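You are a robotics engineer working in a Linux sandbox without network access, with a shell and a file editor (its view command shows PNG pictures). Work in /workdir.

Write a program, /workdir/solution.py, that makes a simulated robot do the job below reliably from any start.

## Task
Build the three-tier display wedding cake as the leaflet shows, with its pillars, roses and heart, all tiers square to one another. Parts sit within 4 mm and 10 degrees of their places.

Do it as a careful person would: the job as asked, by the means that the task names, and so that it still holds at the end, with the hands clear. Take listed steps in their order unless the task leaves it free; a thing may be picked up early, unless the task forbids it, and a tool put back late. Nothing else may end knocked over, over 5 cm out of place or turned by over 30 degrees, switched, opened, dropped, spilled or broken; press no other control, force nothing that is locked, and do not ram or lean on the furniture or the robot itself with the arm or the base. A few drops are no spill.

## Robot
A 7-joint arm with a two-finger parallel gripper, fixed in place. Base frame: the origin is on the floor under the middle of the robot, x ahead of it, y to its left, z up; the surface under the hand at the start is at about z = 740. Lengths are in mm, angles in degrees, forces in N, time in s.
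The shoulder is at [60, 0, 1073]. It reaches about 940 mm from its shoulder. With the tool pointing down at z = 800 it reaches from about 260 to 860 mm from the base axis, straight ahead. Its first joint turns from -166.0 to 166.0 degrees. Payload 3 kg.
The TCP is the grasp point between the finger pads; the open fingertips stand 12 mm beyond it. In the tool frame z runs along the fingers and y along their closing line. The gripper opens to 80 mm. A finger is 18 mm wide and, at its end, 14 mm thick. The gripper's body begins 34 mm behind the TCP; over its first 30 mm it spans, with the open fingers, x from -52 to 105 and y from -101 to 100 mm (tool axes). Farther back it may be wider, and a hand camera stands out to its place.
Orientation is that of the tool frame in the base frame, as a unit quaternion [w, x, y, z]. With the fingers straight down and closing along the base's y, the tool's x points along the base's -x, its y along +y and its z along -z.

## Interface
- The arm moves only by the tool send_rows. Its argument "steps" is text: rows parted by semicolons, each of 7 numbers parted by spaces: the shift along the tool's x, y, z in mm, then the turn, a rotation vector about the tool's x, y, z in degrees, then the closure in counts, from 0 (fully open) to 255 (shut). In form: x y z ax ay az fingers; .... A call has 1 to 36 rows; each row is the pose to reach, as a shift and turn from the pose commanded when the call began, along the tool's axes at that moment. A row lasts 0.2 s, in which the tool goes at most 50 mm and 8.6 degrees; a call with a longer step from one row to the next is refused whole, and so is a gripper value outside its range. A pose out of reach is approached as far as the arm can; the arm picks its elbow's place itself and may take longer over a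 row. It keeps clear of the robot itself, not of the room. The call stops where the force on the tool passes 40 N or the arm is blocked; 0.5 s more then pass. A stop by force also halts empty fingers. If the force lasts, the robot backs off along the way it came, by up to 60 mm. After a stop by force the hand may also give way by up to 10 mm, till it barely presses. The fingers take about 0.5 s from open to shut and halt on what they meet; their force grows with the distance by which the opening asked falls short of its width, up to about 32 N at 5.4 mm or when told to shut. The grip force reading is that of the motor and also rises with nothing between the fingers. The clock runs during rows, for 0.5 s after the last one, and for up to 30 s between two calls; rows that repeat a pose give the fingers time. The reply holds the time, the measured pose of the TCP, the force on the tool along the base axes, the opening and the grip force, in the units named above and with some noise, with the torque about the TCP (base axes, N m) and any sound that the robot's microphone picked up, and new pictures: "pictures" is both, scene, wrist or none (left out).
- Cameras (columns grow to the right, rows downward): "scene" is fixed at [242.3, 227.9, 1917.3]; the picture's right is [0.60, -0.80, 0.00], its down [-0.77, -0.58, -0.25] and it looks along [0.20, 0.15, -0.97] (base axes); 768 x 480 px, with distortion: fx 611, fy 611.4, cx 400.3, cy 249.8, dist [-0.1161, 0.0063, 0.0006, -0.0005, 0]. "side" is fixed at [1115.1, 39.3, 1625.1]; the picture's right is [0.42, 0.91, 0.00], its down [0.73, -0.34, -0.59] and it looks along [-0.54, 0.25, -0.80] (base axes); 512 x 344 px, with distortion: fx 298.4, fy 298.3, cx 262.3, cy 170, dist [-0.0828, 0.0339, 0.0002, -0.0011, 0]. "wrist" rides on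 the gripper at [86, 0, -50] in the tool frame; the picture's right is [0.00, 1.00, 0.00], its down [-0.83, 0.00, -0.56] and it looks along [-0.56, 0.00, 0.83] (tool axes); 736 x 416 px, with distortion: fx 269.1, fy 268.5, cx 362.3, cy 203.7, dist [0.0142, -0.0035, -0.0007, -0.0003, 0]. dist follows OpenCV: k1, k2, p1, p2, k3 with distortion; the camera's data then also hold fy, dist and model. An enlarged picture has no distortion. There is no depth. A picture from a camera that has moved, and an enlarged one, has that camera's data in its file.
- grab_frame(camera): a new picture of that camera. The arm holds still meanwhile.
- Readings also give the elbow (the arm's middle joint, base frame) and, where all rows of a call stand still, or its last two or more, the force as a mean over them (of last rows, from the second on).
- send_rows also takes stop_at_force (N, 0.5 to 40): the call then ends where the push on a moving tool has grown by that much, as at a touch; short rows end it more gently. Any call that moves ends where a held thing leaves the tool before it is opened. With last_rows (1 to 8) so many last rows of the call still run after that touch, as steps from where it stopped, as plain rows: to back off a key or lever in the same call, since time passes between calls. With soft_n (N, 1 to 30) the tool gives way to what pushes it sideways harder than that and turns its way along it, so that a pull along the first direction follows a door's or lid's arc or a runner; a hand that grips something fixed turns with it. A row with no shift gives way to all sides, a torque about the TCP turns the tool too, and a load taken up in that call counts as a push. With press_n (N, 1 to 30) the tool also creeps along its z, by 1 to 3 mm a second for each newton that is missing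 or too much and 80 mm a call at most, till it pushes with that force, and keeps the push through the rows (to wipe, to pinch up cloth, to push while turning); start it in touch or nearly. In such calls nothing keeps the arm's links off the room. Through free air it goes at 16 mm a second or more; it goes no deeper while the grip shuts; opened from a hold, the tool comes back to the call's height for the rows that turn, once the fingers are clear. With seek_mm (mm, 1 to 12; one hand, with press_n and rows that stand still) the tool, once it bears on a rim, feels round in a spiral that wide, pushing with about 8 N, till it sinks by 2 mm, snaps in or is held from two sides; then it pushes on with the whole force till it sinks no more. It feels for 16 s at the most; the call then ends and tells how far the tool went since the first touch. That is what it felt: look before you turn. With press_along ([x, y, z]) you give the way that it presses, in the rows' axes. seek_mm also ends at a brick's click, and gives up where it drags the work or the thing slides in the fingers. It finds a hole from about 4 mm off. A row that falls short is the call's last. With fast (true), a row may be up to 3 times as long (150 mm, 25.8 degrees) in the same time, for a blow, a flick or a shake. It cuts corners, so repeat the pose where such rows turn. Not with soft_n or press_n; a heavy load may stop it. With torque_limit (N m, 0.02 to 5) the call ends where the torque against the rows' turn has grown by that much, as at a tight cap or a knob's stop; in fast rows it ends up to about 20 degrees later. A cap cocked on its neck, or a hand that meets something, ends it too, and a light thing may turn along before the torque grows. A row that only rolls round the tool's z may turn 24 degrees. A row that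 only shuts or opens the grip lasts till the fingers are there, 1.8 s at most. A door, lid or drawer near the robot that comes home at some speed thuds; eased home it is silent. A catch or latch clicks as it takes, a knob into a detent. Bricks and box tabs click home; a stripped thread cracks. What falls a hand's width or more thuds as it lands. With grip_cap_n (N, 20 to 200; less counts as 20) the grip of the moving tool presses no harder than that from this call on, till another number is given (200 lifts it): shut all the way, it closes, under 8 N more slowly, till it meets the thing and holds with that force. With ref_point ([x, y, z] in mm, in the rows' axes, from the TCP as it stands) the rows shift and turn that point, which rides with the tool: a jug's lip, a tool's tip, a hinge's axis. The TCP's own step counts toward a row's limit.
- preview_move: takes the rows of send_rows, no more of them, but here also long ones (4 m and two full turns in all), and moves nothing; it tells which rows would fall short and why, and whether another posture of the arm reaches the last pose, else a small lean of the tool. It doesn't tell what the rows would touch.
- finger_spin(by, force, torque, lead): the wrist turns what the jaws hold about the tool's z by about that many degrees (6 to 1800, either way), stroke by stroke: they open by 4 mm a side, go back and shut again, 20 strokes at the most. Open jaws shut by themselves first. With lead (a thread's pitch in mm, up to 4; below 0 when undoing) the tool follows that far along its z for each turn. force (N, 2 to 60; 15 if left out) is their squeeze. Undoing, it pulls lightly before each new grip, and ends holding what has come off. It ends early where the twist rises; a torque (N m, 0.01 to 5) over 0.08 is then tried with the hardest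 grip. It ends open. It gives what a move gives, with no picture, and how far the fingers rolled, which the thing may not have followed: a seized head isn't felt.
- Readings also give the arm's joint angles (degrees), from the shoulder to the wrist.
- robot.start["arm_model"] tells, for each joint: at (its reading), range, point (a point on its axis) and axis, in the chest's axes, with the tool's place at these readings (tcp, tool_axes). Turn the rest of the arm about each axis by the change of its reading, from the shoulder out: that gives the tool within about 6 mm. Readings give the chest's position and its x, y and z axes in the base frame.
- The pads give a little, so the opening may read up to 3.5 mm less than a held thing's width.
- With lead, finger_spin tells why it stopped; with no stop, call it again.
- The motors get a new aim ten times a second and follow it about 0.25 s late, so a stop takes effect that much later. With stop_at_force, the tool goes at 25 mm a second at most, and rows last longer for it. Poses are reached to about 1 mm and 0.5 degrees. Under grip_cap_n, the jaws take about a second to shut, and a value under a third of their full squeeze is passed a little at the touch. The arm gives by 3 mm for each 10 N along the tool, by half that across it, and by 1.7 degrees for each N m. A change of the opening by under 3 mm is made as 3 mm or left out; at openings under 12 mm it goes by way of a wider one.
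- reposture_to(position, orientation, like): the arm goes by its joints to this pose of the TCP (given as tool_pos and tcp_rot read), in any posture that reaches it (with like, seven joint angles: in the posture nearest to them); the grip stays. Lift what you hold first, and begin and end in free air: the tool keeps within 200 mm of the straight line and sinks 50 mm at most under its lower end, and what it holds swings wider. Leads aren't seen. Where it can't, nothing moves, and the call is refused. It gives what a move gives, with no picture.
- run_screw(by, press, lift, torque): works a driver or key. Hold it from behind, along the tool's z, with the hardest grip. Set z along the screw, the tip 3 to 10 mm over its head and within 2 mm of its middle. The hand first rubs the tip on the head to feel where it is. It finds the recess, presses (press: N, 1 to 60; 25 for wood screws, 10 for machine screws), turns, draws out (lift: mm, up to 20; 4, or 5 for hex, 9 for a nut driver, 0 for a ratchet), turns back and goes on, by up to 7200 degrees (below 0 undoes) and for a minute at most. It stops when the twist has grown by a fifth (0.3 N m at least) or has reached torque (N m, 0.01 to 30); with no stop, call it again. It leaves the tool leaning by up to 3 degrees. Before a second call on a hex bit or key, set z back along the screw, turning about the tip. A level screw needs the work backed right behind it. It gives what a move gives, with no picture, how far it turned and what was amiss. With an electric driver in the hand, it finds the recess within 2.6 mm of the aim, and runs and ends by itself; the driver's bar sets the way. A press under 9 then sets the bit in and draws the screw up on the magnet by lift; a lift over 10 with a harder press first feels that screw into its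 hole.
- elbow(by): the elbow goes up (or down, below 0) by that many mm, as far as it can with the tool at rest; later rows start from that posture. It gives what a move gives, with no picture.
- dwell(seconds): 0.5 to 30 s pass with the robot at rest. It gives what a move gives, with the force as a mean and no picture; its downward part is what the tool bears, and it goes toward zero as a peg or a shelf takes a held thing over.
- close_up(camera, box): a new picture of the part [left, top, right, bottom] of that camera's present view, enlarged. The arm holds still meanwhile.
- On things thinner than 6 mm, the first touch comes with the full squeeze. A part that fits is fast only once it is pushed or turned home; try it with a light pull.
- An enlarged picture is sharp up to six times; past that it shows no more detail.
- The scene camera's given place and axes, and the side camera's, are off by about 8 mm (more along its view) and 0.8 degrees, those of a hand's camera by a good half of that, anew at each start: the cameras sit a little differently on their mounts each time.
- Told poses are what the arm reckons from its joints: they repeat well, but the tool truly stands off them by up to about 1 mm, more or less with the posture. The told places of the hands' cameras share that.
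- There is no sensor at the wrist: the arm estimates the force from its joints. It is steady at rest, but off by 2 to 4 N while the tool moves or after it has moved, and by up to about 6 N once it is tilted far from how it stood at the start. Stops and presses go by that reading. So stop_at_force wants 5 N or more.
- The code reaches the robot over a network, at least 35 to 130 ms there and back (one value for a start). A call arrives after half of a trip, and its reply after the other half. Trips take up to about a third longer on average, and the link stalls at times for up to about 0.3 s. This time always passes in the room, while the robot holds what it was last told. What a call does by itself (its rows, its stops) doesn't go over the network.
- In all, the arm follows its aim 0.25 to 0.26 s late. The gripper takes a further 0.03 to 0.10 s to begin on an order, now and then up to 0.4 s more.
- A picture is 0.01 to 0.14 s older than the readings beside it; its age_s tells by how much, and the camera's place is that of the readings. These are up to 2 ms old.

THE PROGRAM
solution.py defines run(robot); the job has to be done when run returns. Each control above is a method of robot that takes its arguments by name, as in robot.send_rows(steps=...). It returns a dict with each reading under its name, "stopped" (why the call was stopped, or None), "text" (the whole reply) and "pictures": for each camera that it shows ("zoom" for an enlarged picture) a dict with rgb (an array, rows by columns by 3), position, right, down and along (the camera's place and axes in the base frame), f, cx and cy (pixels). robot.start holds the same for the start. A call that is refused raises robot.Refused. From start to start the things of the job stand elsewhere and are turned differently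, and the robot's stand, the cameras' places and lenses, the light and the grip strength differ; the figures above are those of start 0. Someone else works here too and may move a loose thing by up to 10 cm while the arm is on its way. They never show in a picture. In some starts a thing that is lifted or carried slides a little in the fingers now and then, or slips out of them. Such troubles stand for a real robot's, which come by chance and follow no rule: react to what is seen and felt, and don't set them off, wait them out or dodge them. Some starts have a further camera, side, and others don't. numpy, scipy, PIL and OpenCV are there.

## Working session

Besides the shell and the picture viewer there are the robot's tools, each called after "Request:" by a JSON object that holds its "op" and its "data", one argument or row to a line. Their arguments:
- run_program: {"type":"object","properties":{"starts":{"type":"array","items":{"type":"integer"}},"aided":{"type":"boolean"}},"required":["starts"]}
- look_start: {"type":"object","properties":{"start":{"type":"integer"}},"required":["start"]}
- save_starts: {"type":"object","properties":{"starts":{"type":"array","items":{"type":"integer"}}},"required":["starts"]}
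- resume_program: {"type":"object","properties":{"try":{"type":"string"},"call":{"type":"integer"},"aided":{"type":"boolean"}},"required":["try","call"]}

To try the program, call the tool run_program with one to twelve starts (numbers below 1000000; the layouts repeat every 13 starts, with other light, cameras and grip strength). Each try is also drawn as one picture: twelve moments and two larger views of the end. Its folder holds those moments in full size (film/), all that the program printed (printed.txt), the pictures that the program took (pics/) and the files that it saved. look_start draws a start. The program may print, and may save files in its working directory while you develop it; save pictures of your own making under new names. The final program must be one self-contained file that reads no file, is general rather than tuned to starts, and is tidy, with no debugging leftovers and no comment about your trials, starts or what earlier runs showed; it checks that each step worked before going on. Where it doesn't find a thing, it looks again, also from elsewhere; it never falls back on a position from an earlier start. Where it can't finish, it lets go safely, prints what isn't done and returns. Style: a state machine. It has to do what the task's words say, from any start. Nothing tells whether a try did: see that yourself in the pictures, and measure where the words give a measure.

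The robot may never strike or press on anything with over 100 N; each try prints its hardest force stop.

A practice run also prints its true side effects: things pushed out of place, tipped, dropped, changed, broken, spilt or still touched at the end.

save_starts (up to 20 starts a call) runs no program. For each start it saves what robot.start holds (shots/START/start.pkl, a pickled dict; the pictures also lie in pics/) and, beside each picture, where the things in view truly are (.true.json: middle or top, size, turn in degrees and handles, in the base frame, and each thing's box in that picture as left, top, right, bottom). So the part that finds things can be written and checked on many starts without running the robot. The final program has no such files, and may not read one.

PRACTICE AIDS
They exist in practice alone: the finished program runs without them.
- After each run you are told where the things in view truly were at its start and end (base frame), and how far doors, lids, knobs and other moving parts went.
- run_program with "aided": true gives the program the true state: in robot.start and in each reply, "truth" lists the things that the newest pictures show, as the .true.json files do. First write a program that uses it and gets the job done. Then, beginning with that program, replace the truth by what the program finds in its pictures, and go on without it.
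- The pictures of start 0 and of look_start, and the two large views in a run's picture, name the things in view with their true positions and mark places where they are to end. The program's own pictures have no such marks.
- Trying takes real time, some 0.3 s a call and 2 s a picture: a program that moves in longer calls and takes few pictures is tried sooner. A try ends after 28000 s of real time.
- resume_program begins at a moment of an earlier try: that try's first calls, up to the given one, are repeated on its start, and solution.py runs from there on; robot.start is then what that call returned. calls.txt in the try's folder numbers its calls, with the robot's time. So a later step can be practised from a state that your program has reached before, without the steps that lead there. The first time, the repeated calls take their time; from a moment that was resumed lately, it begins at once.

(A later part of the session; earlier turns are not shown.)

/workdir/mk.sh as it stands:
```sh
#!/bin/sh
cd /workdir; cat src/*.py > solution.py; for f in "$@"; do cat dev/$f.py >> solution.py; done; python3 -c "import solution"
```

```bash
cd /workdir; ./mk.sh; rm -f debug.txt; wc solution.py; grep -nE "open\(|pickle|truth|debug|log\(|import " solution.py; grep -n "print(" solution.py; sed -n 1,420p solution.py
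```

```text
  1982  12135 102842 solution.py
8:from collections import Counter
9:from contextlib import suppress
10:from dataclasses import dataclass, field
11:from enum import Enum, auto
12:from functools import cached_property, lru_cache
13:from itertools import islice, product, takewhile
14:from operator import itemgetter
15:from time import process_time
17:import cv2
18:import numpy as np
19:from scipy.optimize import least_squares
20:from scipy.spatial.transform import Rotation
434:        self.features = np.dstack([smooth.mean(2), np.log(smooth[..., 0] / smooth[..., 1]),
435:                                   np.log(smooth[..., 2] / smooth[..., 1])])
576:        image[..., 0] = np.log(image[..., 0])
656:        image[..., 0] = np.log(image[..., 0])
1159:            light = np.log(image[..., 0]) + image @ CONTRAST["wood"]
1714:                print(f"{state.name.lower()}: {trouble}")
1720:        print("Not done: " + ", ".join(undone) if undone else "The cake is built.")
"""Builds the three-tier display cake of the leaflet.

Every part has a small solid model.  The models are fitted to the edges in the hand
camera's pictures, and the same models keep the hand clear of everything on the table.
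A state machine takes the parts through locate, grasp, carry, set down and verify.
Lengths are in mm and angles in degrees; poses are 4 x 4 matrices in the base frame.
"""
from collections import Counter
from contextlib import suppress
from dataclasses import dataclass, field
from enum import Enum, auto
from functools import cached_property, lru_cache
from itertools import islice, product, takewhile
from operator import itemgetter
from time import process_time

import cv2
import numpy as np
from scipy.optimize import least_squares
from scipy.spatial.transform import Rotation


# ---------------------------------------------------------------------------- geometry

def shift(x=0.0, y=0.0, z=0.0):
    pose = np.eye(4)
    pose[:3, 3] = x, y, z
    return pose


def turn(x=0.0, y=0.0, z=0.0):
    """The pose of a rotation vector."""
    pose = np.eye(4)
    pose[:3, :3] = cv2.Rodrigues(np.radians(np.array([x, y, z], float)))[0]
    return pose


def rotation_vector(pose):
    return Rotation.from_matrix(pose[:3, :3]).as_rotvec(degrees=True)


def inverse(pose):
    result = np.eye(4)
    result[:3, :3] = pose[:3, :3].T
    result[:3, 3] = -pose[:3, 3] @ pose[:3, :3]
    return result


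def transform(pose, points):
    return np.asarray(points) @ pose[:3, :3].T + pose[:3, 3]


def placed(pose, position):
    """The pose's orientation at another position."""
    result = pose.copy()
    result[:3, 3] = position
    return result


def length(vectors):
    return np.linalg.norm(vectors, axis=-1)


def unit(vectors):
    return vectors / np.maximum(length(vectors), 1e-9)[..., None]


def angle_between(a, b):
    return np.degrees(np.arccos(np.clip(unit(np.asarray(a)) @ unit(np.asarray(b)), -1, 1)))


def bearing(vector):
    return np.degrees(np.arctan2(vector[1], vector[0]))


def tilt(pose):
    return angle_between(pose[:3, 2], UP)


def swing(a, b):
    """The shortest rotation that takes direction a to direction b."""
    axis = np.cross(a, b)
    return turn(*(unit(axis) if length(axis) > 1e-9 else np.array([1.0, 0, 0])) * angle_between(a, b))


def along_loop(corners, spacing):
    """Evenly spaced points of a closed polygon, and its direction at each."""
    sides = np.roll(corners, -1, 0) - corners
    ends = np.cumsum(length(sides))
    count = max(int(ends[-1] / spacing), 8)
    run = (np.arange(count) + 0.5) * ends[-1] / count
    side = np.searchsorted(ends, run)
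    way = unit(sides[side])
    return corners[side] + sides[side] - way * (ends[side] - run)[:, None], way


def bunches(points):
    """The points in bunches of near neighbours, all of one size."""
    if len(points) <= BUNCH:
        return np.resize(points, (1, BUNCH, 3))
    order = points[:, np.ptp(points, axis=0).argmax()].argsort()
    return np.vstack([bunches(points[half]) for half in np.array_split(order, 2)])


BUNCH = 26
FIRST = itemgetter(0)
UP = np.array([0.0, 0.0, 1.0])
DOWNWARD = np.diag([-1.0, 1.0, -1.0, 1.0])


# ------------------------------------------------------------------------------ models

class Solid:
    """A convex piece: a rectangle (or a point) with a rim whose width changes along z.

    The profile lists (z, rim).  With one entry the piece is a flat mark, such as the mouth
    of a hole.  The colour names how its outline stands out; None means it is not fitted.
    """

    def __init__(self, colour, profile, half=(0, 0), frame=np.eye(4)):
        self.colour, self.half, self.frame, self.back = colour, np.array(half, float), frame, inverse(frame)
        self.z, self.rim = np.array(profile, float).T
        self.flat = len(self.z) == 1
        angles = np.radians(np.arange(4.5, 360, 9))
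        ways = np.stack([np.cos(angles), np.sin(angles)], 1)
        self.rings = [transform(frame, np.c_[np.sign(ways) * half + ways * rim * 1.002, np.full(len(ways), z)])
                      for z, rim in profile]
        self.corners = np.vstack(self.rings)
        self.middle = self.corners.mean(0)
        self.radius = length(self.corners - self.middle).max()

    def distance(self, points):
        x, y, z = transform(self.back, points).T
        x, y = abs(x) - self.half[0], abs(y) - self.half[1]
        side = np.hypot(np.maximum(x, 0), np.maximum(y, 0)) + np.minimum(np.maximum(x, y), 0)
        side -= np.interp(z, self.z, self.rim)
        end = np.maximum(self.z[0] - z, z - self.z[-1])
        return np.hypot(np.maximum(side, 0), np.maximum(end, 0)) + np.minimum(np.maximum(side, end), 0)

    def skin(self, spacing):
        """Points all over the surface."""
        size = 2 * (self.half + self.rim.max())
        steps = [np.linspace(-s / 2, s / 2, int(s / spacing) + 2) for s in size]
        heights = np.linspace(self.z[0], self.z[-1], int(np.ptp(self.z) / spacing) + 2)
        points = transform(self.frame, np.stack(np.meshgrid(*steps, heights[[0, -1]]), -1).reshape(-1, 3))
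        rings = np.array(self.rings)
        walls = [along_loop(np.apply_along_axis(lambda c: np.interp(z, self.z, c), 0, rings), spacing)[0]
                 for z in heights]
        return np.vstack([points[self.distance(points) < 0.5]] + walls)


def disc(colour, diameter, low, high, frame=np.eye(4)):
    return Solid(colour, [(low, diameter / 2), (high, diameter / 2)], frame=frame)


def box(x, y, z, colour=None, corner=0.5, frame=np.eye(4)):
    return Solid(colour, [(z[0], corner), (z[1], corner)], (np.ptp(x) / 2 - corner, np.ptp(y) / 2 - corner),
                 frame @ shift(np.mean(x), np.mean(y)))


def block(side, low, high, corner, colour=None):
    return box((-side / 2, side / 2), (-side / 2, side / 2), (low, high), colour, corner)


def face(colour, width, depth, z, corner, frame=np.eye(4)):
    return Solid(colour, [(z, corner)], (width / 2 - corner, depth / 2 - corner), frame)


def holes(diameter, places, z):
    return [Solid("dark", [(z, diameter / 2)], frame=shift(x, y)) for x, y in places]


def peg(colour, diameter, depth):
    return Solid(colour, [(-depth, diameter / 2 - 1.5), (1.5 - depth, diameter / 2), (0, diameter / 2)])


def corners_at(offset):
    return [(offset, offset), (-offset, offset), (-offset, -offset), (offset, -offset)]


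def sides_at(offset):
    return [(0, offset), (-offset, 0), (offset, 0), (0, -offset)]


@dataclass(eq=False)
class Grip:
    """Where a part is pinched.  The roll is that of the closing line from the part's y, the
    slant that of the fingers from the part's axis (above 0 the camera's side is up), and the rise
    how much higher they may hold.  A grip by the ends closes along the axis."""
    point: tuple
    width: float
    rolls: tuple = tuple(range(0, 360, 15))
    most_slant: float = 180
    best_slant: float = 0
    most_rise: float = 11
    by_ends: bool = False
    cost: float = 0


@dataclass(eq=False)
class Kind:
    """A sort of thing.  Its origin is the middle of the face that it is seated on."""
    name: str
    solids: list
    grips: list = field(default_factory=list)
    depth: float = 0          # how far it goes into, or onto, its seat
    square: bool = False      # whether its turn about z matters
    rests: tuple = (0,)       # the tilts at which it lies on a level surface
    colours: tuple = ()       # what it is picked out by, if it is small
    most_lean: float = 60     # how far the hand may lean with it

    def __post_init__(self):
        self.white = self.colours == ("white",)
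        self.body = [solid for solid in self.solids if not solid.flat]
        self.corners = np.vstack([solid.corners for solid in self.solids])
        self.middle = (self.corners.min(0) + self.corners.max(0)) / 2
        self.radius = length(self.corners - self.middle).max()

    @cached_property
    def skin(self):
        return bunches(np.vstack([solid.skin(8) for solid in self.body]))


@dataclass(eq=False)
class Thing:
    kind: Kind
    pose: np.ndarray
    seat: object = None       # the seat that it stands in, if any

    @property
    def middle(self):
        return transform(self.pose, self.kind.middle)

    @property
    def corners(self):
        return transform(self.pose, self.kind.corners)

    @property
    def built_in(self):
        return self.seat is not None and self.seat.on_cake

    def distance(self, points):
        local = transform(inverse(self.pose), points)
        return np.min([solid.distance(local) for solid in self.kind.body], 0)


@dataclass(eq=False)
class Seat:
    """A place for a part on another thing: on the cake, or else in the rack."""
    kind: Kind
    holder: Thing
    point: tuple

    @property
    def pose(self):
        return self.holder.pose @ shift(*self.point)

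    @property
    def on_cake(self):
        return self.holder.kind is not RACK


def pillar(name, foot, depth, width, shaft, height, pin):
    solids = [peg("white", foot, depth), disc("white", width, 0, 5), disc(None, shaft + 2, 5, 7),
              Solid("white", [(7, shaft / 2), (height - 7, shaft / 2 - 0.5)]),
              disc(None, shaft + 1, height - 7, height - 5),
              disc("white", width, height - 5, height),
              Solid("white", [(height, pin / 2), (height + 6.5, pin / 2), (height + 9, 1.5)])]
    return Kind(name, solids, [Grip((0, 0, height - 2.5), width), Grip((0, 0, height / 2 - 5), shaft, cost=3)],
                depth, rests=(90,), colours=("white",))


def plate(name, side, thickness, offset, bore, boss, height):
    top = thickness + height
    solids = [block(side, 0, thickness, 6), face("white", side - 0.4, side - 0.4, thickness, 6.5),
              Solid("white", [(thickness, boss / 2), (top - 2.5, boss / 2), (top, boss / 2 - 2.5)])]
    return Kind(name, solids + holes(bore, corners_at(offset), thickness),
                [Grip((0, 0, thickness + 15), boss, most_slant=30, most_rise=6)], 9, True)


def tier(side, low, high):
    return [Solid(None, [(low, 7), (high - 3.5, 7), (high, 3.5)], (side / 2 - 7,) * 2),
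            block(side + 5, low, low + 15, 7), face("white", side - 1.2, side - 1.2, high - 1.5, 7)]


ACROSS = turn(x=90)
QUARTERS = (0, 90, 180, 270)
TABLE_SIZE, TABLE_HEIGHT = (1200, 800), 740

TABLE = Kind("table", [box((-600, 600), (-400, 400), (-40, 0)), face("wood", *TABLE_SIZE, 0, 1)])
WALLS = Kind("walls", [box((-700, -600), (-1200, 500), (-100, 1000)), box((-700, 1200), (400, 500), (-100, 1000)),
                       box((-700, 1200), (150, 400), (350, 1000))])
LEAFLET = Kind("leaflet", [box((-210, 210), (0, 297), (-8, 0), frame=turn(x=60)),
                           box((-210, 210), (0, 150), (0, 1)), box((-210, 210), (148, 150), (0, 255)),
                           face("white", 420, 297, 0, 1, turn(x=60) @ shift(y=148.5))])
MAT = Kind("mat", [block(320, 0, 8, 10), face("teal", 320, 320, 8, 10)], square=True)
RACK = Kind("rack", [block(256, 0, 32, 6, "brown"), face("brown", 256, 256, 32, 6)], square=True)
BOARD = Kind("board", [block(240, 0, 10, 6)])
BOTTOM_TIER = Kind("bottom tier", BOARD.solids + tier(190, 10, 74) + holes(15.8, corners_at(69), 74)
                   + holes(11, sides_at(72), 74), square=True)
MIDDLE_TIER = Kind("middle tier", tier(120, 0, 50) + holes(34.2, [(0, 0)], 50) + holes(13.5, corners_at(40), 50),
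                   [Grip((x, y, 44), 45, rolls, most_slant=0, most_rise=0) for (x, y), rolls in
                    zip(sides_at(38), [(0, 180), (90, 270), (90, 270), (0, 180)])], 25, True)
TOP_TIER = Kind("top tier", tier(56, 0, 42) + holes(19.9, [(0, 0)], 42),
                [Grip((0, 0, 33), 56, QUARTERS, most_slant=30, most_rise=6)], 23, True)
LARGE_PLATE = plate("large plate", 160, 6, 69, 8.4, 30, 25)
SMALL_PLATE = plate("small plate", 100, 5, 40, 7.5, 16, 22.5)
LONG_PILLAR = pillar("long pillar", 12, 25, 21, 16, 62, 7)
SHORT_PILLAR = pillar("short pillar", 10, 20, 19, 14, 48, 6)
SMALL_ROSE = Kind("small rose", [peg("white", 7, 20), disc("green", 26, 0, 3),
                                 Solid("pink", [(3, 10), (8, 15), (14, 16.5), (19, 14), (22, 8)])],
                  [Grip((0, 0, 15), 33, best_slant=-20), Grip((0, 0, 18.5), 33, most_slant=65, best_slant=-20),
                   Grip((0, 0, 1), 42, (0, 180), by_ends=True, cost=3), Grip((0, 0, -18), 7, most_rise=0, cost=6)],
                  20, rests=(90, 180), colours=("pink", "green"))
LARGE_ROSE = Kind("large rose", [peg("white", 30, 16), disc("green", 38, 0, 3),
                                 Solid("red", [(3, 14), (11, 21), (19, 23), (26, 19), (30, 11)])],
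                  [Grip((0, 0, 19), 46, best_slant=-15), Grip((0, 0, 7), 46, (0, 180), by_ends=True, cost=3),
                   Grip((0, 0, -16), 30, most_rise=0, cost=6)],
                  16, rests=(90, 180), colours=("red", "green"))
HEART = Kind("heart", [peg("gold", 16, 14), disc("gold", 25.6, 0, 4.5),
                       disc("gold", 25.6, -4, 4, shift(11.8, 0, 35.4) @ ACROSS),
                       disc("gold", 25.6, -4, 4, shift(-11.8, 0, 35.4) @ ACROSS),
                       box((-14, 14), (-14, 14), (-4, 4), "gold", frame=shift(z=25.4) @ ACROSS @ turn(z=45))],
             [Grip((0, 0, 37), 8, (0, 180)), *(Grip((0, y, 35.4), 49, (90, 270)) for y in (-2.5, 2.5)),
              Grip((0, 0, 2.2), 25.6, (75, 90, 105, 255, 270, 285)),
              Grip((0, 0, 17), 60, (0, 180), by_ends=True, cost=3)],
             14, True, (101.4,), ("gold",), 105)

# The leaflet's steps: the part, what it goes on, and where.
STEPS = [(SMALL_ROSE, BOTTOM_TIER, [(x, y, 74) for x, y in sides_at(72)]),
         (LONG_PILLAR, BOTTOM_TIER, [(x, y, 74) for x, y in corners_at(69)]),
         (LARGE_PLATE, BOTTOM_TIER, [(0, 0, 74 + 62)]),
         (MIDDLE_TIER, LARGE_PLATE, [(0, 0, 6)]),
         (LARGE_ROSE, MIDDLE_TIER, [(0, 0, 50)]),
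         (SHORT_PILLAR, MIDDLE_TIER, [(x, y, 50) for x, y in corners_at(40)]),
         (SMALL_PLATE, MIDDLE_TIER, [(0, 0, 50 + 48)]),
         (TOP_TIER, SMALL_PLATE, [(0, 0, 5)]),
         (HEART, TOP_TIER, [(0, 0, 42)])]
LARGE = (BOTTOM_TIER, LEAFLET, RACK, LARGE_PLATE, MIDDLE_TIER, SMALL_PLATE, TOP_TIER, MAT)
RACK_HOLES = ([(kind, (x, y, 32)) for kind, y in ((LONG_PILLAR, 96), (SHORT_PILLAR, 32), (SMALL_ROSE, -96))
               for x in (-96, -32, 32, 96)] + [(LARGE_ROSE, (-45, -32, 32)), (HEART, (45, -32, 32))])
PILLAR_CAPS = Kind("pillar caps", [disc("white", 2 * cap.rim[0], *cap.z, shift(*point)) for kind, point in RACK_HOLES
                                   if kind in (LONG_PILLAR, SHORT_PILLAR) for cap in kind.solids[-2:-1]])


@lru_cache(maxsize=None)
def fingers(opening):
    """The two fingers, in the tool frame."""
    near = opening / 2
    return Kind("fingers", [box((-width, width), (near, near + thickness), z, frame=side)
                            for side in (turn(), turn(z=180))
                            for width, thickness, z in ((9, 14, (0, 12)), (10, 20, (-14, 0)), (10.5, 28, (-34, -14)))])


PALM = Kind("palm", [box((-20, 20), (-101, 101), (-50, -34), corner=8), disc(None, 160, -145, -120),
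                     box((-31, 31), (-101, 101), (-110, -50), corner=15), box((-52, -28), (-18, 18), (-78, -38)),
                     box((80, 106), (-14, 14), (-75, -43)), box((30, 85), (-12, 12), (-95, -60))])


def clearances(poses, skin, things, most):
    """For each pose, how far a skin (given in its frame) stays from the things, up to most."""
    poses = np.asarray(poses)
    rotations, places = poses[:, :3, :3].transpose(0, 2, 1), poses[:, None, :3, 3]
    middles = skin.mean(1)
    radii, cloud = length(skin - middles[:, None]).max(1), middles @ rotations + places
    low, high = cloud.min(1) - radii.max(), cloud.max(1) + radii.max()
    result = np.full(len(poses), float(most))
    for thing in things:
        for solid in thing.kind.body:
            corners = transform(thing.pose, solid.corners)
            overlap = (high > corners.min(0) - most) & (low < corners.max(0) + most)
            close = np.flatnonzero(overlap.all(1) & (result > -5))
            if len(close):
                back = inverse(thing.pose)
                gaps = solid.distance(transform(back, cloud[close].reshape(-1, 3))).reshape(len(close), -1)
                pose, bunch = np.nonzero(gaps - radii < result[close, None])
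                points = transform(back, skin[bunch] @ rotations[close[pose]] + places[close[pose]])
                np.minimum.at(result, close[pose], solid.distance(points.reshape(-1, 3)).reshape(-1, BUNCH).min(1))
    return result


# ------------------------------------------------------------------------------ vision

# How each colour stands out from its surroundings in (brightness, redness, blueness).
CONTRAST = {"dark": (-1, 0, 0), "white": (0.6, 0, 1.5), "pink": (0, 1, 1.5), "red": (0, 1, 0.5),
            "green": (0, -2, -0.5), "gold": (0, 0, -1.5), "teal": (0, -2, 0), "brown": (0, 5, 0),
            "wood": (0, 0.5, -1.5)}
# Each colour's (redness, blueness), less that of the table.
TINT = {"wood": (0, 0), "brown": (0.16, -0.08), "teal": (-0.36, 0.14), "white": (-0.12, 0.16), "pink": (0.35, 0.3),
        "red": (0.95, 0.4), "green": (-0.32, -0.24), "gold": (0.12, -0.55)}
# How far petals and leaves stray from their model.
ROUGHNESS = {"pink": 1.0, "red": 1.3, "green": 2.0}


def likeness(tints, colour):
    """From -1 to 1: how much nearer the tints are to this colour than to any other."""
    gaps = {name: length(tints - np.float32(tint)) for name, tint in TINT.items()}
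    own = gaps.pop(colour)
    return np.clip((np.min(list(gaps.values()), 0) - own) / 0.1, -1, 1)


def hidden_from(eye, points, things, skip=None):
    """Which points have one of the things between them and the eye."""
    ways, reach = unit(eye - points), length(eye - points)
    blocked = np.zeros(len(points), bool)
    for thing in things:
        start, way = transform(inverse(thing.pose), points), ways @ thing.pose[:3, :3]
        for solid in thing.kind.body:
            run = np.clip(((solid.middle - start) * way).sum(1), 0, reach)
            near = np.flatnonzero(~blocked & (length(start + way * run[:, None] - solid.middle) < solid.radius))
            if solid is not skip and len(near):
                run = np.maximum(run[near] - solid.radius, 1.5)
                for _ in range(12):
                    gap = solid.distance(start[near] + way[near] * run[:, None])
                    blocked[near] |= gap < 0
                    run = np.minimum(run + np.maximum(gap, 1.5), reach[near])
    return blocked


class View:
```

Request:
{"op": "run_program", "data": {
  "starts": [83,84,85,86,87,88,89,90,91,92,93,94]
}}

```text
start 83: the program ran to its end; ended at 1043 s after 589 calls; force stops 0; side effects: none; picture: runs/034_start83/film.png
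truly, at the start (base frame, mm): bottom tier middle [415.0, 330.0, 777.0], turned -45.0 degrees; small sugar rose middle [51.0, 509.0, 773.0], turned -48.0 degrees; long pillar middle [193.0, 638.0, 795.0], turned -48.0 degrees; short pillar middle [146.0, 595.0, 790.0], turned -48.0 degrees; small sugar rose middle [40.0, 622.0, 761.0], turned -118.0 degrees; long pillar middle [236.0, 591.0, 795.0], turned -48.0 degrees; short pillar middle [189.0, 548.0, 790.0], turned -48.0 degrees; small sugar rose middle [138.0, 414.0, 773.0], turned -48.0 degrees; long pillar middle [279.0, 544.0, 795.0], turned -48.0 degrees; short pillar middle [232.0, 500.0, 790.0], turned -48.0 degrees; small sugar rose middle [181.0, 367.0, 773.0], turned -48.0 degrees; long pillar middle [322.0, 496.0, 795.0], turned -48.0 degrees; short pillar middle [275.0, 453.0, 790.0], turned -48.0 degrees; large separator plate middle [721.0, 86.0, 763.0], turned -43.0 degrees; middle tier middle [501.0, 45.0, 773.0], turned -23.0 degrees; large sugar rose middle [133.0, 514.0, 779.0], turned -48.0 degrees
truly, at the end (base frame, mm): bottom tier middle [415.0, 330.0, 777.0], turned -45.0 degrees; small sugar rose middle [466.0, 279.0, 815.0], turned -102.0 degrees; long pillar middle [415.0, 233.0, 837.0], turned -89.0 degrees; short pillar middle [414.0, 386.0, 950.0], turned -76.0 degrees; small sugar rose middle [365.0, 280.0, 815.0], turned -75.0 degrees; long pillar middle [415.0, 428.0, 837.0], turned -72.0 degrees; short pillar middle [358.0, 329.0, 950.0], turned -76.0 degrees; small sugar rose middle [364.0, 382.0, 815.0], turned -74.0 degrees; long pillar middle [318.0, 330.0, 837.0], turned -71.0 degrees; short pillar middle [415.0, 273.0, 950.0], turned -81.0 degrees; small sugar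 rose middle [466.0, 381.0, 815.0], turned -69.0 degrees; long pillar middle [513.0, 330.0, 837.0], turned -103.0 degrees; short pillar middle [471.0, 330.0, 950.0], turned -115.0 degrees; large separator plate middle [415.0, 330.0, 891.0], turned -45.0 degrees; middle tier middle [414.0, 330.0, 907.0], turned 45.0 degrees; large sugar rose middle [415.0, 330.0, 939.0], turned -24.0 degrees
The cake is built.

start 84: the program ran to its end; ended at 1490 s after 800 calls; force stops 0; side effects: none; picture: runs/034_start84/film.png
truly, at the start (base frame, mm): bottom tier middle [359.0, 471.0, 777.0], turned -48.0 degrees; small sugar rose middle [-8.0, 658.0, 773.0], turned -45.0 degrees; long pillar middle [127.0, 793.0, 795.0], turned -45.0 degrees; short pillar middle [82.0, 748.0, 790.0], turned -45.0 degrees; small sugar rose middle [37.0, 612.0, 773.0], turned -45.0 degrees; long pillar middle [173.0, 748.0, 795.0], turned -45.0 degrees; short pillar middle [127.0, 703.0, 790.0], turned -45.0 degrees; small sugar rose middle [204.0, 522.0, 756.0], turned -137.0 degrees; long pillar middle [218.0, 703.0, 795.0], turned -45.0 degrees; short pillar middle [173.0, 658.0, 790.0], turned -45.0 degrees; small sugar rose middle [270.0, 592.0, 753.0], turned -151.0 degrees; long pillar middle [263.0, 658.0, 795.0], turned -45.0 degrees; short pillar middle [218.0, 612.0, 790.0], turned -45.0 degrees; large separator plate middle [673.0, 221.0, 763.0], turned -150.0 degrees; middle tier middle [431.0, 210.0, 773.0], turned -51.0 degrees; large sugar rose middle [73.0, 667.0, 779.0], turned -45.0 degrees
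truly, at the end (base frame, mm): bottom tier middle [359.0, 471.0, 777.0], turned -48.0 degrees; small sugar rose middle [411.0, 519.0, 815.0], turned 42.0 degrees; long pillar middle [363.0, 568.0, 837.0], turned -70.0 degrees; short pillar middle [301.0, 472.0, 950.0], turned -69.0 degrees; small sugar rose middle [310.0, 523.0, 815.0], turned -76.0 degrees; long pillar middle [456.0, 466.0, 837.0], turned -82.0 degrees; short pillar middle [360.0, 526.0, 950.0], turned -71.0 degrees; small sugar rose middle [306.0, 423.0, 815.0], turned -78.0 degrees; long pillar middle [261.0, 475.0, 837.0], turned -66.0 degrees; short pillar middle [415.0, 467.0, 950.0], turned -78.0 degrees; small sugar rose middle [407.0, 418.0, 815.0], turned -18.0 degrees; long pillar middle [354.0, 373.0, 837.0], turned -65.0 degrees; short pillar middle [356.0, 413.0, 950.0], turned -75.0 degrees; large separator plate middle [358.0, 471.0, 891.0], turned -137.0 degrees; middle tier middle [358.0, 470.0, 907.0], turned -47.0 degrees; large sugar rose middle [358.0, 469.0, 939.0], turned -26.0 degrees
carry: the arm was stopped on its way
carry: the arm was stopped on its way
The cake is built.

start 85: the program ran to its end; ended at 1084 s after 593 calls; force stops 0; side effects: none; picture: runs/034_start85/film.png
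truly, at the start (base frame, mm): bottom tier middle [456.0, 435.0, 777.0], turned -45.0 degrees; small sugar rose middle [105.0, 634.0, 773.0], turned -46.0 degrees; long pillar middle [242.0, 768.0, 795.0], turned -46.0 degrees; short pillar middle [196.0, 723.0, 790.0], turned -46.0 degrees; small sugar rose middle [150.0, 588.0, 773.0], turned -46.0 degrees; long pillar middle [287.0, 722.0, 795.0], turned -46.0 degrees; short pillar middle [241.0, 677.0, 790.0], turned -46.0 degrees; small sugar rose middle [81.0, 785.0, 757.0], turned 51.0 degrees; long pillar middle [332.0, 676.0, 795.0], turned -46.0 degrees; short pillar middle [286.0, 632.0, 790.0], turned -46.0 degrees; small sugar rose middle [274.0, 456.0, 756.0], turned -134.0 degrees; long pillar middle [376.0, 631.0, 795.0], turned -46.0 degrees; short pillar middle [331.0, 586.0, 790.0], turned -46.0 degrees; large separator plate middle [803.0, 202.0, 763.0], turned -44.0 degrees; middle tier middle [540.0, 217.0, 773.0], turned -72.0 degrees; large sugar rose middle [186.0, 642.0, 779.0], turned -46.0 degrees
truly, at the end (base frame, mm): bottom tier middle [456.0, 435.0, 777.0], turned -45.0 degrees; small sugar rose middle [507.0, 485.0, 815.0], turned -84.0 degrees; long pillar middle [456.0, 532.0, 837.0], turned -71.0 degrees; short pillar middle [456.0, 491.0, 950.0], turned -78.0 degrees; small sugar rose middle [405.0, 486.0, 815.0], turned -54.0 degrees; long pillar middle [358.0, 435.0, 837.0], turned -67.0 degrees; short pillar middle [399.0, 434.0, 950.0], turned -65.0 degrees; small sugar rose middle [405.0, 384.0, 815.0], turned 150.0 degrees; long pillar middle [456.0, 337.0, 837.0], turned -75.0 degrees; short pillar middle [513.0, 434.0, 950.0], turned -73.0 degrees; small sugar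 rose middle [507.0, 384.0, 815.0], turned 61.0 degrees; long pillar middle [553.0, 435.0, 837.0], turned -57.0 degrees; short pillar middle [456.0, 377.0, 950.0], turned -68.0 degrees; large separator plate middle [456.0, 435.0, 891.0], turned -45.0 degrees; middle tier middle [456.0, 434.0, 907.0], turned -45.0 degrees; large sugar rose middle [456.0, 434.0, 939.0], turned -22.0 degrees
The cake is built.

start 86: the program ran to its end; ended at 1203 s after 647 calls; force stops 0; side effects: none; picture: runs/034_start86/film.png
truly, at the start (base frame, mm): bottom tier middle [403.0, 331.0, 777.0], turned -41.0 degrees; small sugar rose middle [1.0, 631.0, 757.0], turned -126.0 degrees; long pillar middle [198.0, 652.0, 795.0], turned -45.0 degrees; short pillar middle [153.0, 607.0, 790.0], turned -45.0 degrees; small sugar rose middle [107.0, 471.0, 773.0], turned -45.0 degrees; long pillar middle [243.0, 607.0, 795.0], turned -45.0 degrees; short pillar middle [198.0, 561.0, 790.0], turned -45.0 degrees; small sugar rose middle [153.0, 426.0, 773.0], turned -45.0 degrees; long pillar middle [289.0, 561.0, 795.0], turned -45.0 degrees; short pillar middle [243.0, 516.0, 790.0], turned -45.0 degrees; small sugar rose middle [139.0, 310.0, 761.0], turned -28.0 degrees; long pillar middle [334.0, 516.0, 795.0], turned -45.0 degrees; short pillar middle [288.0, 471.0, 790.0], turned -45.0 degrees; large separator plate middle [752.0, 72.0, 763.0], turned -50.0 degrees; middle tier middle [516.0, 96.0, 773.0], turned -50.0 degrees; large sugar rose middle [144.0, 525.0, 779.0], turned -45.0 degrees
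truly, at the end (base frame, mm): bottom tier middle [403.0, 331.0, 777.0], turned -41.0 degrees; small sugar rose middle [355.0, 277.0, 815.0], turned -103.0 degrees; long pillar middle [501.0, 337.0, 837.0], turned -85.0 degrees; short pillar middle [406.0, 273.0, 950.0], turned -82.0 degrees; small sugar rose middle [349.0, 378.0, 815.0], turned -49.0 degrees; long pillar middle [397.0, 428.0, 837.0], turned -68.0 degrees; short pillar middle [459.0, 333.0, 950.0], turned -91.0 degrees; small sugar rose middle [457.0, 283.0, 815.0], turned -89.0 degrees; long pillar middle [306.0, 324.0, 837.0], turned -58.0 degrees; short pillar middle [399.0, 386.0, 950.0], turned -65.0 degrees; small sugar rose middle [451.0, 385.0, 815.0], turned 139.0 degrees; long pillar middle [409.0, 233.0, 837.0], turned -77.0 degrees; short pillar middle [346.0, 326.0, 950.0], turned 8.0 degrees; large separator plate middle [403.0, 330.0, 891.0], turned -41.0 degrees; middle tier middle [403.0, 330.0, 907.0], turned -41.0 degrees; large sugar rose middle [402.0, 330.0, 939.0], turned -40.0 degrees
The cake is built.

start 87: the program ran to its end; ended at 1707 s after 915 calls; force stops 0; side effects: none; picture: runs/034_start87/film.png
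truly, at the start (base frame, mm): bottom tier middle [385.0, 364.0, 777.0], turned -45.0 degrees; small sugar rose middle [251.0, 432.0, 756.0], turned -135.0 degrees; long pillar middle [170.0, 690.0, 795.0], turned -48.0 degrees; short pillar middle [123.0, 646.0, 790.0], turned -48.0 degrees; small sugar rose middle [71.0, 513.0, 773.0], turned -48.0 degrees; long pillar middle [213.0, 642.0, 795.0], turned -48.0 degrees; short pillar middle [166.0, 599.0, 790.0], turned -48.0 degrees; small sugar rose middle [-26.0, 634.0, 761.0], turned -106.0 degrees; long pillar middle [256.0, 595.0, 795.0], turned -48.0 degrees; short pillar middle [209.0, 552.0, 790.0], turned -48.0 degrees; small sugar rose middle [157.0, 418.0, 773.0], turned -48.0 degrees; long pillar middle [299.0, 547.0, 795.0], turned -48.0 degrees; short pillar middle [252.0, 504.0, 790.0], turned -48.0 degrees; large separator plate middle [717.0, 136.0, 763.0], turned -178.0 degrees; middle tier middle [429.0, 89.0, 773.0], turned -139.0 degrees; large sugar rose middle [109.0, 566.0, 779.0], turned -48.0 degrees
truly, at the end (base frame, mm): bottom tier middle [385.0, 364.0, 777.0], turned -45.0 degrees; small sugar rose middle [334.0, 415.0, 815.0], turned 100.0 degrees; long pillar middle [384.0, 267.0, 837.0], turned -98.0 degrees; short pillar middle [384.0, 418.0, 950.0], turned -79.0 degrees; small sugar rose middle [436.0, 415.0, 815.0], turned -56.0 degrees; long pillar middle [385.0, 462.0, 837.0], turned -77.0 degrees; short pillar middle [327.0, 363.0, 950.0], turned -83.0 degrees; small sugar rose middle [435.0, 314.0, 815.0], turned 76.0 degrees; long pillar middle [287.0, 364.0, 837.0], turned -70.0 degrees; short pillar middle [440.0, 362.0, 950.0], turned -72.0 degrees; small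 sugar rose middle [333.0, 313.0, 815.0], turned -83.0 degrees; long pillar middle [482.0, 364.0, 837.0], turned -125.0 degrees; short pillar middle [384.0, 305.0, 950.0], turned -77.0 degrees; large separator plate middle [384.0, 363.0, 891.0], turned -135.0 degrees; middle tier middle [384.0, 362.0, 907.0], turned -135.0 degrees; large sugar rose middle [384.0, 362.0, 939.0], turned -19.0 degrees
carry: the arm was stopped on its way
carry: the arm was stopped on its way
approach: the top tier has moved
carry: the arm was stopped on its way
The cake is built.

start 88: the program ran to its end; ended at 1027 s after 597 calls; force stops 0; side effects: none; picture: runs/034_start88/film.png
truly, at the start (base frame, mm): bottom tier middle [521.0, 442.0, 777.0], turned -47.0 degrees; small sugar rose middle [85.0, 659.0, 761.0], turned 99.0 degrees; long pillar middle [274.0, 761.0, 795.0], turned -36.0 degrees; short pillar middle [236.0, 710.0, 790.0], turned -36.0 degrees; small sugar rose middle [212.0, 569.0, 773.0], turned -36.0 degrees; long pillar middle [326.0, 723.0, 795.0], turned -36.0 degrees; short pillar middle [288.0, 672.0, 790.0], turned -36.0 degrees; small sugar rose middle [263.0, 531.0, 773.0], turned -36.0 degrees; long pillar middle [377.0, 685.0, 795.0], turned -36.0 degrees; short pillar middle [339.0, 634.0, 790.0], turned -36.0 degrees; small sugar rose middle [315.0, 493.0, 773.0], turned -36.0 degrees; long pillar middle [429.0, 647.0, 795.0], turned -36.0 degrees; short pillar middle [391.0, 596.0, 790.0], turned -36.0 degrees; large separator plate middle [835.0, 190.0, 763.0], turned -45.0 degrees; middle tier middle [597.0, 223.0, 773.0], turned 39.0 degrees; large sugar rose middle [239.0, 628.0, 779.0], turned -36.0 degrees
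truly, at the end (base frame, mm): bottom tier middle [521.0, 442.0, 777.0], turned -47.0 degrees; small sugar rose middle [570.0, 390.0, 815.0], turned 134.0 degrees; long pillar middle [524.0, 539.0, 837.0], turned -61.0 degrees; short pillar middle [522.0, 497.0, 950.0], turned -75.0 degrees; small sugar rose middle [574.0, 491.0, 815.0], turned -51.0 degrees; long pillar middle [423.0, 445.0, 837.0], turned -61.0 degrees; short pillar middle [463.0, 443.0, 950.0], turned -68.0 degrees; small sugar rose middle [468.0, 393.0, 815.0], turned -63.0 degrees; long pillar middle [517.0, 344.0, 837.0], turned -65.0 degrees; short pillar middle [577.0, 438.0, 950.0], turned -62.0 degrees; small sugar rose middle [471.0, 495.0, 815.0], turned -31.0 degrees; long pillar middle [619.0, 438.0, 837.0], turned -70.0 degrees; short pillar middle [518.0, 384.0, 950.0], turned -54.0 degrees; large separator plate middle [520.0, 442.0, 891.0], turned -47.0 degrees; middle tier middle [520.0, 441.0, 907.0], turned 43.0 degrees; large sugar rose middle [520.0, 441.0, 939.0], turned -15.0 degrees
approach: the middle tier has moved
The cake is built.

start 89: the program ran to its end; ended at 1282 s after 679 calls; force stops 0; side effects: none; picture: runs/034_start89/film.png
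truly, at the start (base frame, mm): bottom tier middle [483.0, 416.0, 777.0], turned -46.0 degrees; small sugar rose middle [112.0, 629.0, 772.0], turned -44.0 degrees; long pillar middle [282.0, 729.0, 795.0], turned -49.0 degrees; short pillar middle [234.0, 687.0, 790.0], turned -49.0 degrees; small sugar rose middle [180.0, 555.0, 773.0], turned -49.0 degrees; long pillar middle [325.0, 681.0, 795.0], turned -49.0 degrees; short pillar middle [277.0, 639.0, 790.0], turned -49.0 degrees; small sugar rose middle [131.0, 447.0, 762.0], turned -159.0 degrees; long pillar middle [367.0, 633.0, 795.0], turned -49.0 degrees; short pillar middle [319.0, 591.0, 790.0], turned -49.0 degrees; small sugar rose middle [146.0, 777.0, 756.0], turned 41.0 degrees; long pillar middle [409.0, 585.0, 795.0], turned -49.0 degrees; short pillar middle [361.0, 543.0, 790.0], turned -49.0 degrees; large separator plate middle [813.0, 149.0, 763.0], turned -46.0 degrees; middle tier middle [572.0, 122.0, 773.0], turned 14.0 degrees; large sugar rose middle [220.0, 607.0, 779.0], turned -49.0 degrees
truly, at the end (base frame, mm): bottom tier middle [483.0, 416.0, 777.0], turned -46.0 degrees; small sugar rose middle [534.0, 465.0, 815.0], turned -121.0 degrees; long pillar middle [485.0, 513.0, 837.0], turned -70.0 degrees; short pillar middle [483.0, 470.0, 950.0], turned -78.0 degrees; small sugar rose middle [430.0, 365.0, 815.0], turned -61.0 degrees; long pillar middle [385.0, 418.0, 837.0], turned -63.0 degrees; short pillar middle [425.0, 415.0, 950.0], turned -66.0 degrees; small sugar rose middle [433.0, 468.0, 815.0], turned 99.0 degrees; long pillar middle [480.0, 318.0, 837.0], turned -87.0 degrees; short pillar middle [539.0, 412.0, 950.0], turned -75.0 degrees; small sugar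 rose middle [532.0, 363.0, 815.0], turned -106.0 degrees; long pillar middle [580.0, 413.0, 837.0], turned -111.0 degrees; short pillar middle [481.0, 357.0, 950.0], turned 12.0 degrees; large separator plate middle [482.0, 415.0, 891.0], turned -46.0 degrees; middle tier middle [482.0, 414.0, 907.0], turned 44.0 degrees; large sugar rose middle [483.0, 413.0, 939.0], turned -16.0 degrees
The cake is built.

start 90: the program ran to its end; ended at 1351 s after 731 calls; force stops 0; side effects: none; picture: runs/034_start90/film.png
truly, at the start (base frame, mm): bottom tier middle [519.0, 408.0, 777.0], turned 45.0 degrees; small sugar rose middle [262.0, 410.0, 773.0], turned 54.0 degrees; long pillar middle [281.0, 726.0, 795.0], turned -47.0 degrees; short pillar middle [234.0, 683.0, 790.0], turned -47.0 degrees; small sugar rose middle [183.0, 549.0, 773.0], turned -47.0 degrees; long pillar middle [324.0, 679.0, 795.0], turned -47.0 degrees; short pillar middle [277.0, 636.0, 790.0], turned -47.0 degrees; small sugar rose middle [52.0, 689.0, 757.0], turned 43.0 degrees; long pillar middle [367.0, 632.0, 795.0], turned -47.0 degrees; short pillar middle [320.0, 589.0, 790.0], turned -47.0 degrees; small sugar rose middle [359.0, 448.0, 761.0], turned 48.0 degrees; long pillar middle [411.0, 585.0, 795.0], turned -47.0 degrees; short pillar middle [364.0, 542.0, 790.0], turned -47.0 degrees; large separator plate middle [805.0, 151.0, 763.0], turned -45.0 degrees; middle tier middle [568.0, 154.0, 773.0], turned -45.0 degrees; large sugar rose middle [221.0, 602.0, 779.0], turned -47.0 degrees
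truly, at the end (base frame, mm): bottom tier middle [519.0, 408.0, 777.0], turned 45.0 degrees; small sugar rose middle [469.0, 459.0, 815.0], turned 89.0 degrees; long pillar middle [519.0, 506.0, 837.0], turned -67.0 degrees; short pillar middle [518.0, 464.0, 950.0], turned -65.0 degrees; small sugar rose middle [569.0, 358.0, 815.0], turned -71.0 degrees; long pillar middle [421.0, 409.0, 837.0], turned -69.0 degrees; short pillar middle [461.0, 407.0, 950.0], turned -63.0 degrees; small sugar rose middle [570.0, 460.0, 815.0], turned -150.0 degrees; long pillar middle [518.0, 311.0, 837.0], turned -71.0 degrees; short pillar middle [518.0, 351.0, 950.0], turned -84.0 degrees; small sugar rose middle [468.0, 358.0, 815.0], turned 151.0 degrees; long pillar middle [616.0, 408.0, 837.0], turned -70.0 degrees; short pillar middle [574.0, 408.0, 950.0], turned -80.0 degrees; large separator plate middle [518.0, 409.0, 891.0], turned -45.0 degrees; middle tier middle [518.0, 408.0, 907.0], turned -45.0 degrees; large sugar rose middle [519.0, 408.0, 939.0], turned -24.0 degrees
The cake is built.

start 91: the program ran to its end; ended at 1672 s after 940 calls; force stops 0; side effects: none; picture: runs/034_start91/film.png
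truly, at the start (base frame, mm): bottom tier middle [491.0, 400.0, 777.0], turned -45.0 degrees; small sugar rose middle [51.0, 635.0, 761.0], turned 63.0 degrees; long pillar middle [251.0, 714.0, 795.0], turned -43.0 degrees; short pillar middle [207.0, 668.0, 790.0], turned -43.0 degrees; small sugar rose middle [345.0, 456.0, 756.0], turned -134.0 degrees; long pillar middle [297.0, 670.0, 795.0], turned -43.0 degrees; short pillar middle [253.0, 624.0, 790.0], turned -43.0 degrees; small sugar rose middle [212.0, 487.0, 773.0], turned -43.0 degrees; long pillar middle [344.0, 626.0, 795.0], turned -43.0 degrees; short pillar middle [300.0, 580.0, 790.0], turned -43.0 degrees; small sugar rose middle [348.0, 347.0, 754.0], turned 46.0 degrees; long pillar middle [390.0, 582.0, 795.0], turned -43.0 degrees; short pillar middle [346.0, 536.0, 790.0], turned -43.0 degrees; large separator plate middle [829.0, 172.0, 763.0], turned -35.0 degrees; middle tier middle [595.0, 135.0, 773.0], turned -35.0 degrees; large sugar rose middle [200.0, 586.0, 779.0], turned -43.0 degrees
truly, at the end (base frame, mm): bottom tier middle [492.0, 400.0, 777.0], turned -45.0 degrees; small sugar rose middle [543.0, 349.0, 815.0], turned 95.0 degrees; long pillar middle [491.0, 497.0, 837.0], turned -77.0 degrees; short pillar middle [548.0, 399.0, 950.0], turned 86.0 degrees; small sugar rose middle [441.0, 349.0, 815.0], turned 45.0 degrees; long pillar middle [394.0, 400.0, 837.0], turned -57.0 degrees; short pillar middle [490.0, 455.0, 950.0], turned -60.0 degrees; small sugar rose middle [440.0, 450.0, 815.0], turned -66.0 degrees; long pillar middle [492.0, 302.0, 837.0], turned -68.0 degrees; short pillar middle [435.0, 398.0, 950.0], turned -69.0 degrees; small sugar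 rose middle [542.0, 450.0, 815.0], turned -71.0 degrees; long pillar middle [589.0, 399.0, 837.0], turned -72.0 degrees; short pillar middle [492.0, 342.0, 950.0], turned -65.0 degrees; large separator plate middle [491.0, 399.0, 891.0], turned -45.0 degrees; middle tier middle [491.0, 399.0, 907.0], turned -45.0 degrees; large sugar rose middle [492.0, 399.0, 939.0], turned -23.0 degrees
grasp: the small rose is not in the fingers
grasp: the small rose is not in the fingers
carry: the arm was stopped on its way
set_down: the short pillar is not in the fingers
The cake is built.

start 92: the program ran to its end; ended at 1313 s after 703 calls; force stops 0; side effects: none; picture: runs/034_start92/film.png
truly, at the start (base frame, mm): bottom tier middle [491.0, 314.0, 777.0], turned -46.0 degrees; small sugar rose middle [100.0, 498.0, 773.0], turned 69.0 degrees; long pillar middle [269.0, 652.0, 795.0], turned -45.0 degrees; short pillar middle [223.0, 607.0, 790.0], turned -45.0 degrees; small sugar rose middle [73.0, 636.0, 757.0], turned 66.0 degrees; long pillar middle [314.0, 607.0, 795.0], turned -45.0 degrees; short pillar middle [269.0, 561.0, 790.0], turned -45.0 degrees; small sugar rose middle [123.0, 396.0, 761.0], turned -42.0 degrees; long pillar middle [359.0, 561.0, 795.0], turned -45.0 degrees; short pillar middle [314.0, 516.0, 790.0], turned -45.0 degrees; small sugar rose middle [272.0, 333.0, 773.0], turned -100.0 degrees; long pillar middle [404.0, 516.0, 795.0], turned -45.0 degrees; short pillar middle [359.0, 471.0, 790.0], turned -45.0 degrees; large separator plate middle [804.0, 83.0, 763.0], turned -42.0 degrees; middle tier middle [590.0, 97.0, 773.0], turned -36.0 degrees; large sugar rose middle [214.0, 525.0, 779.0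], turned -45.0 degrees
truly, at the end (base frame, mm): bottom tier middle [491.0, 314.0, 777.0], turned -46.0 degrees; small sugar rose middle [541.0, 262.0, 815.0], turned -77.0 degrees; long pillar middle [589.0, 312.0, 837.0], turned -81.0 degrees; short pillar middle [489.0, 257.0, 950.0], turned -71.0 degrees; small sugar rose middle [543.0, 364.0, 815.0], turned -55.0 degrees; long pillar middle [494.0, 412.0, 837.0], turned -71.0 degrees; short pillar middle [547.0, 312.0, 950.0], turned -78.0 degrees; small sugar rose middle [441.0, 366.0, 815.0], turned -61.0 degrees; long pillar middle [489.0, 216.0, 837.0], turned -80.0 degrees; short pillar middle [492.0, 370.0, 950.0], turned -53.0 degrees; small sugar rose middle [440.0, 265.0, 815.0], turned -152.0 degrees; long pillar middle [394.0, 316.0, 837.0], turned -58.0 degrees; short pillar middle [434.0, 314.0, 950.0], turned -73.0 degrees; large separator plate middle [491.0, 314.0, 891.0], turned -46.0 degrees; middle tier middle [490.0, 313.0, 907.0], turned 44.0 degrees; large sugar rose middle [490.0, 313.0, 939.0], turned -46.0 degrees
The cake is built.

start 93: the program ran to its end; ended at 1327 s after 734 calls; force stops 0; side effects: none; picture: runs/034_start93/film.png
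truly, at the start (base frame, mm): bottom tier middle [559.0, 413.0, 777.0], turned -36.0 degrees; small sugar rose middle [101.0, 662.0, 757.0], turned 47.0 degrees; long pillar middle [339.0, 723.0, 795.0], turned -45.0 degrees; short pillar middle [294.0, 677.0, 790.0], turned -45.0 degrees; small sugar rose middle [249.0, 542.0, 773.0], turned -45.0 degrees; long pillar middle [385.0, 677.0, 795.0], turned -45.0 degrees; short pillar middle [339.0, 632.0, 790.0], turned -45.0 degrees; small sugar rose middle [294.0, 496.0, 773.0], turned -45.0 degrees; long pillar middle [430.0, 632.0, 795.0], turned -45.0 degrees; short pillar middle [385.0, 587.0, 790.0], turned -45.0 degrees; small sugar rose middle [339.0, 451.0, 773.0], turned -45.0 degrees; long pillar middle [475.0, 587.0, 795.0], turned -45.0 degrees; short pillar middle [430.0, 542.0, 790.0], turned -45.0 degrees; large separator plate middle [868.0, 180.0, 763.0], turned -109.0 degrees; middle tier middle [624.0, 150.0, 773.0], turned -42.0 degrees; large sugar rose middle [285.0, 596.0, 779.0], turned -45.0 degrees
truly, at the end (base frame, mm): bottom tier middle [558.0, 413.0, 777.0], turned -36.0 degrees; small sugar rose middle [616.0, 370.0, 815.0], turned -172.0 degrees; long pillar middle [461.0, 398.0, 837.0], turned -69.0 degrees; short pillar middle [503.0, 403.0, 950.0], turned -74.0 degrees; small sugar rose middle [601.0, 470.0, 815.0], turned -65.0 degrees; long pillar middle [544.0, 509.0, 837.0], turned -62.0 degrees; short pillar middle [550.0, 467.0, 950.0], turned -76.0 degrees; small sugar rose middle [516.0, 355.0, 815.0], turned -12.0 degrees; long pillar middle [572.0, 316.0, 837.0], turned -82.0 degrees; short pillar middle [614.0, 420.0, 950.0], turned -69.0 degrees; small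 sugar rose middle [500.0, 455.0, 815.0], turned -53.0 degrees; long pillar middle [655.0, 427.0, 837.0], turned -81.0 degrees; short pillar middle [567.0, 356.0, 950.0], turned -14.0 degrees; large separator plate middle [558.0, 413.0, 891.0], turned -126.0 degrees; middle tier middle [559.0, 412.0, 907.0], turned -36.0 degrees; large sugar rose middle [559.0, 412.0, 939.0], turned -34.0 degrees
carry: the arm was stopped on its way
The cake is built.

start 94: the program ran to its end; ended at 941 s after 567 calls; force stops 0; side effects: none; picture: runs/034_start94/film.png
truly, at the start (base frame, mm): bottom tier middle [355.0, 475.0, 777.0], turned -49.0 degrees; small sugar rose middle [-21.0, 626.0, 773.0], turned -40.0 degrees; long pillar middle [103.0, 773.0, 795.0], turned -40.0 degrees; short pillar middle [62.0, 724.0, 790.0], turned -40.0 degrees; small sugar rose middle [28.0, 585.0, 773.0], turned -40.0 degrees; long pillar middle [152.0, 732.0, 795.0], turned -40.0 degrees; short pillar middle [111.0, 683.0, 790.0], turned -40.0 degrees; small sugar rose middle [77.0, 544.0, 773.0], turned -40.0 degrees; long pillar middle [201.0, 690.0, 795.0], turned -40.0 degrees; short pillar middle [160.0, 642.0, 790.0], turned -40.0 degrees; small sugar rose middle [126.0, 502.0, 773.0], turned -40.0 degrees; long pillar middle [250.0, 649.0, 795.0], turned -40.0 degrees; short pillar middle [209.0, 600.0, 790.0], turned -40.0 degrees; large separator plate middle [676.0, 250.0, 763.0], turned 47.0 degrees; middle tier middle [424.0, 208.0, 773.0], turned 48.0 degrees; large sugar rose middle [60.0, 642.0, 779.0], turned -40.0 degrees
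truly, at the end (base frame, mm): bottom tier middle [355.0, 475.0, 777.0], turned -49.0 degrees; small sugar rose middle [300.0, 428.0, 815.0], turned -70.0 degrees; long pillar middle [362.0, 572.0, 837.0], turned -72.0 degrees; short pillar middle [359.0, 531.0, 950.0], turned -68.0 degrees; small sugar rose middle [409.0, 522.0, 815.0], turned -51.0 degrees; long pillar middle [452.0, 468.0, 837.0], turned -72.0 degrees; short pillar middle [298.0, 478.0, 950.0], turned -60.0 degrees; small sugar rose middle [308.0, 529.0, 815.0], turned -71.0 degrees; long pillar middle [257.0, 482.0, 837.0], turned -65.0 degrees; short pillar middle [350.0, 418.0, 950.0], turned -54.0 degrees; small sugar rose middle [402.0, 420.0, 815.0], turned -62.0 degrees; long pillar middle [347.0, 377.0, 837.0], turned -64.0 degrees; short pillar middle [410.0, 470.0, 950.0], turned -60.0 degrees; large separator plate middle [354.0, 475.0, 891.0], turned 41.0 degrees; middle tier middle [354.0, 474.0, 907.0], turned 41.0 degrees; large sugar rose middle [354.0, 475.0, 939.0], turned -4.0 degrees
approach: the small plate has moved
The cake is built.
```

```bash
cd /workdir; cat ends.py; cat t6.py; ls runs/034_start83 runs/034_start83/film; python3 ends.py 034; cat src/*.py | cmp - solution.py && echo "solution.py is the final build"
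```

```text
import sys,glob,cv2,os,numpy as np
ims=[]
for d in [d for r in sys.argv[1:] for d in sorted(glob.glob(f'/workdir/runs/{r}*'))]:
    f=sorted((f for f in glob.glob(d+'/pics/*.png') if 'zoom' in f or 'wrist' in f),key=lambda f:int(os.path.basename(f).split('_')[0]))[-3]
    a=cv2.resize(cv2.imread(f),(368,208),interpolation=cv2.INTER_AREA)[:,80:288]
    b=cv2.resize(cv2.imread(d+'/film.png')[600:,:640],(333,208),interpolation=cv2.INTER_AREA)
    im=np.hstack([b,a]); cv2.putText(im,d.split('/')[-1],(5,20),0,.6,(0,0,255),2); ims.append(im)
while len(ims)%3: ims.append(ims[0]*0)
cv2.imwrite('/workdir/v/m.png',np.vstack([np.hstack(ims[i:i+3]) for i in range(0,len(ims),3)]))
from lib import *
import re
from collections import defaultdict
D=defaultdict(list); E=defaultdict(list)
for d in sorted(sum((glob.glob(f'runs/{r}_*') for r in sys.argv[1:]),[])):
    L=pickle.load(open(d+'/log.pkl','rb')); T=[(n,P,s) for n,P,s in L['things']]
    B=[P for n,P,s in T if n=='bottom tier'][0]; rad=unit(B[:2,3]); F=np.array([rad,[-rad[1],rad[0]]])
    kind=None; seat=False
    for l in open(d+'/debug.txt'):
        m=re.search(r'== locate <(.*?) \[',l)
        if m: kind=m[1]
        if 'placing' in l: seat='seat(' in l and 'rack' not in l
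        m=re.search(r'left (\S+) \[(.*?)\]',l)
        if m and seat: D[kind].append(-F@np.array(m[2].split(),float)[:2])
    row=[]
    for k in ('large plate','middle tier','large rose','small plate','top tier','heart'):
        for n,P,s in T:
            if n==k and s and s[0]!='rack': e=F@(P[:2,3]-B[:2,3]); E[k].append(e); row.append('%4.1f'%length(e))
    print(d[5:],*row,end=' | ')
print()
for k in D: a=np.array(D[k]); print('%-12s arm-aim radial/tangent mean'%k,a.mean(0),'sd',a.std(0), *(('| end offset mean',np.mean(E[k],0),'sd',np.std(E[k],0)) if k in E else ()))
runs/034_start83:
calls.txt
film
film.png
pics
printed.txt
solution.py

runs/034_start83/film:
00_0s.png
01_32s.png
02_65s.png
03_118s.png
04_194s.png
05_247s.png
06_346s.png
07_430s.png
08_599s.png
09_829s.png
10_922s.png
11_1043s.png
solution.py is the final build
```

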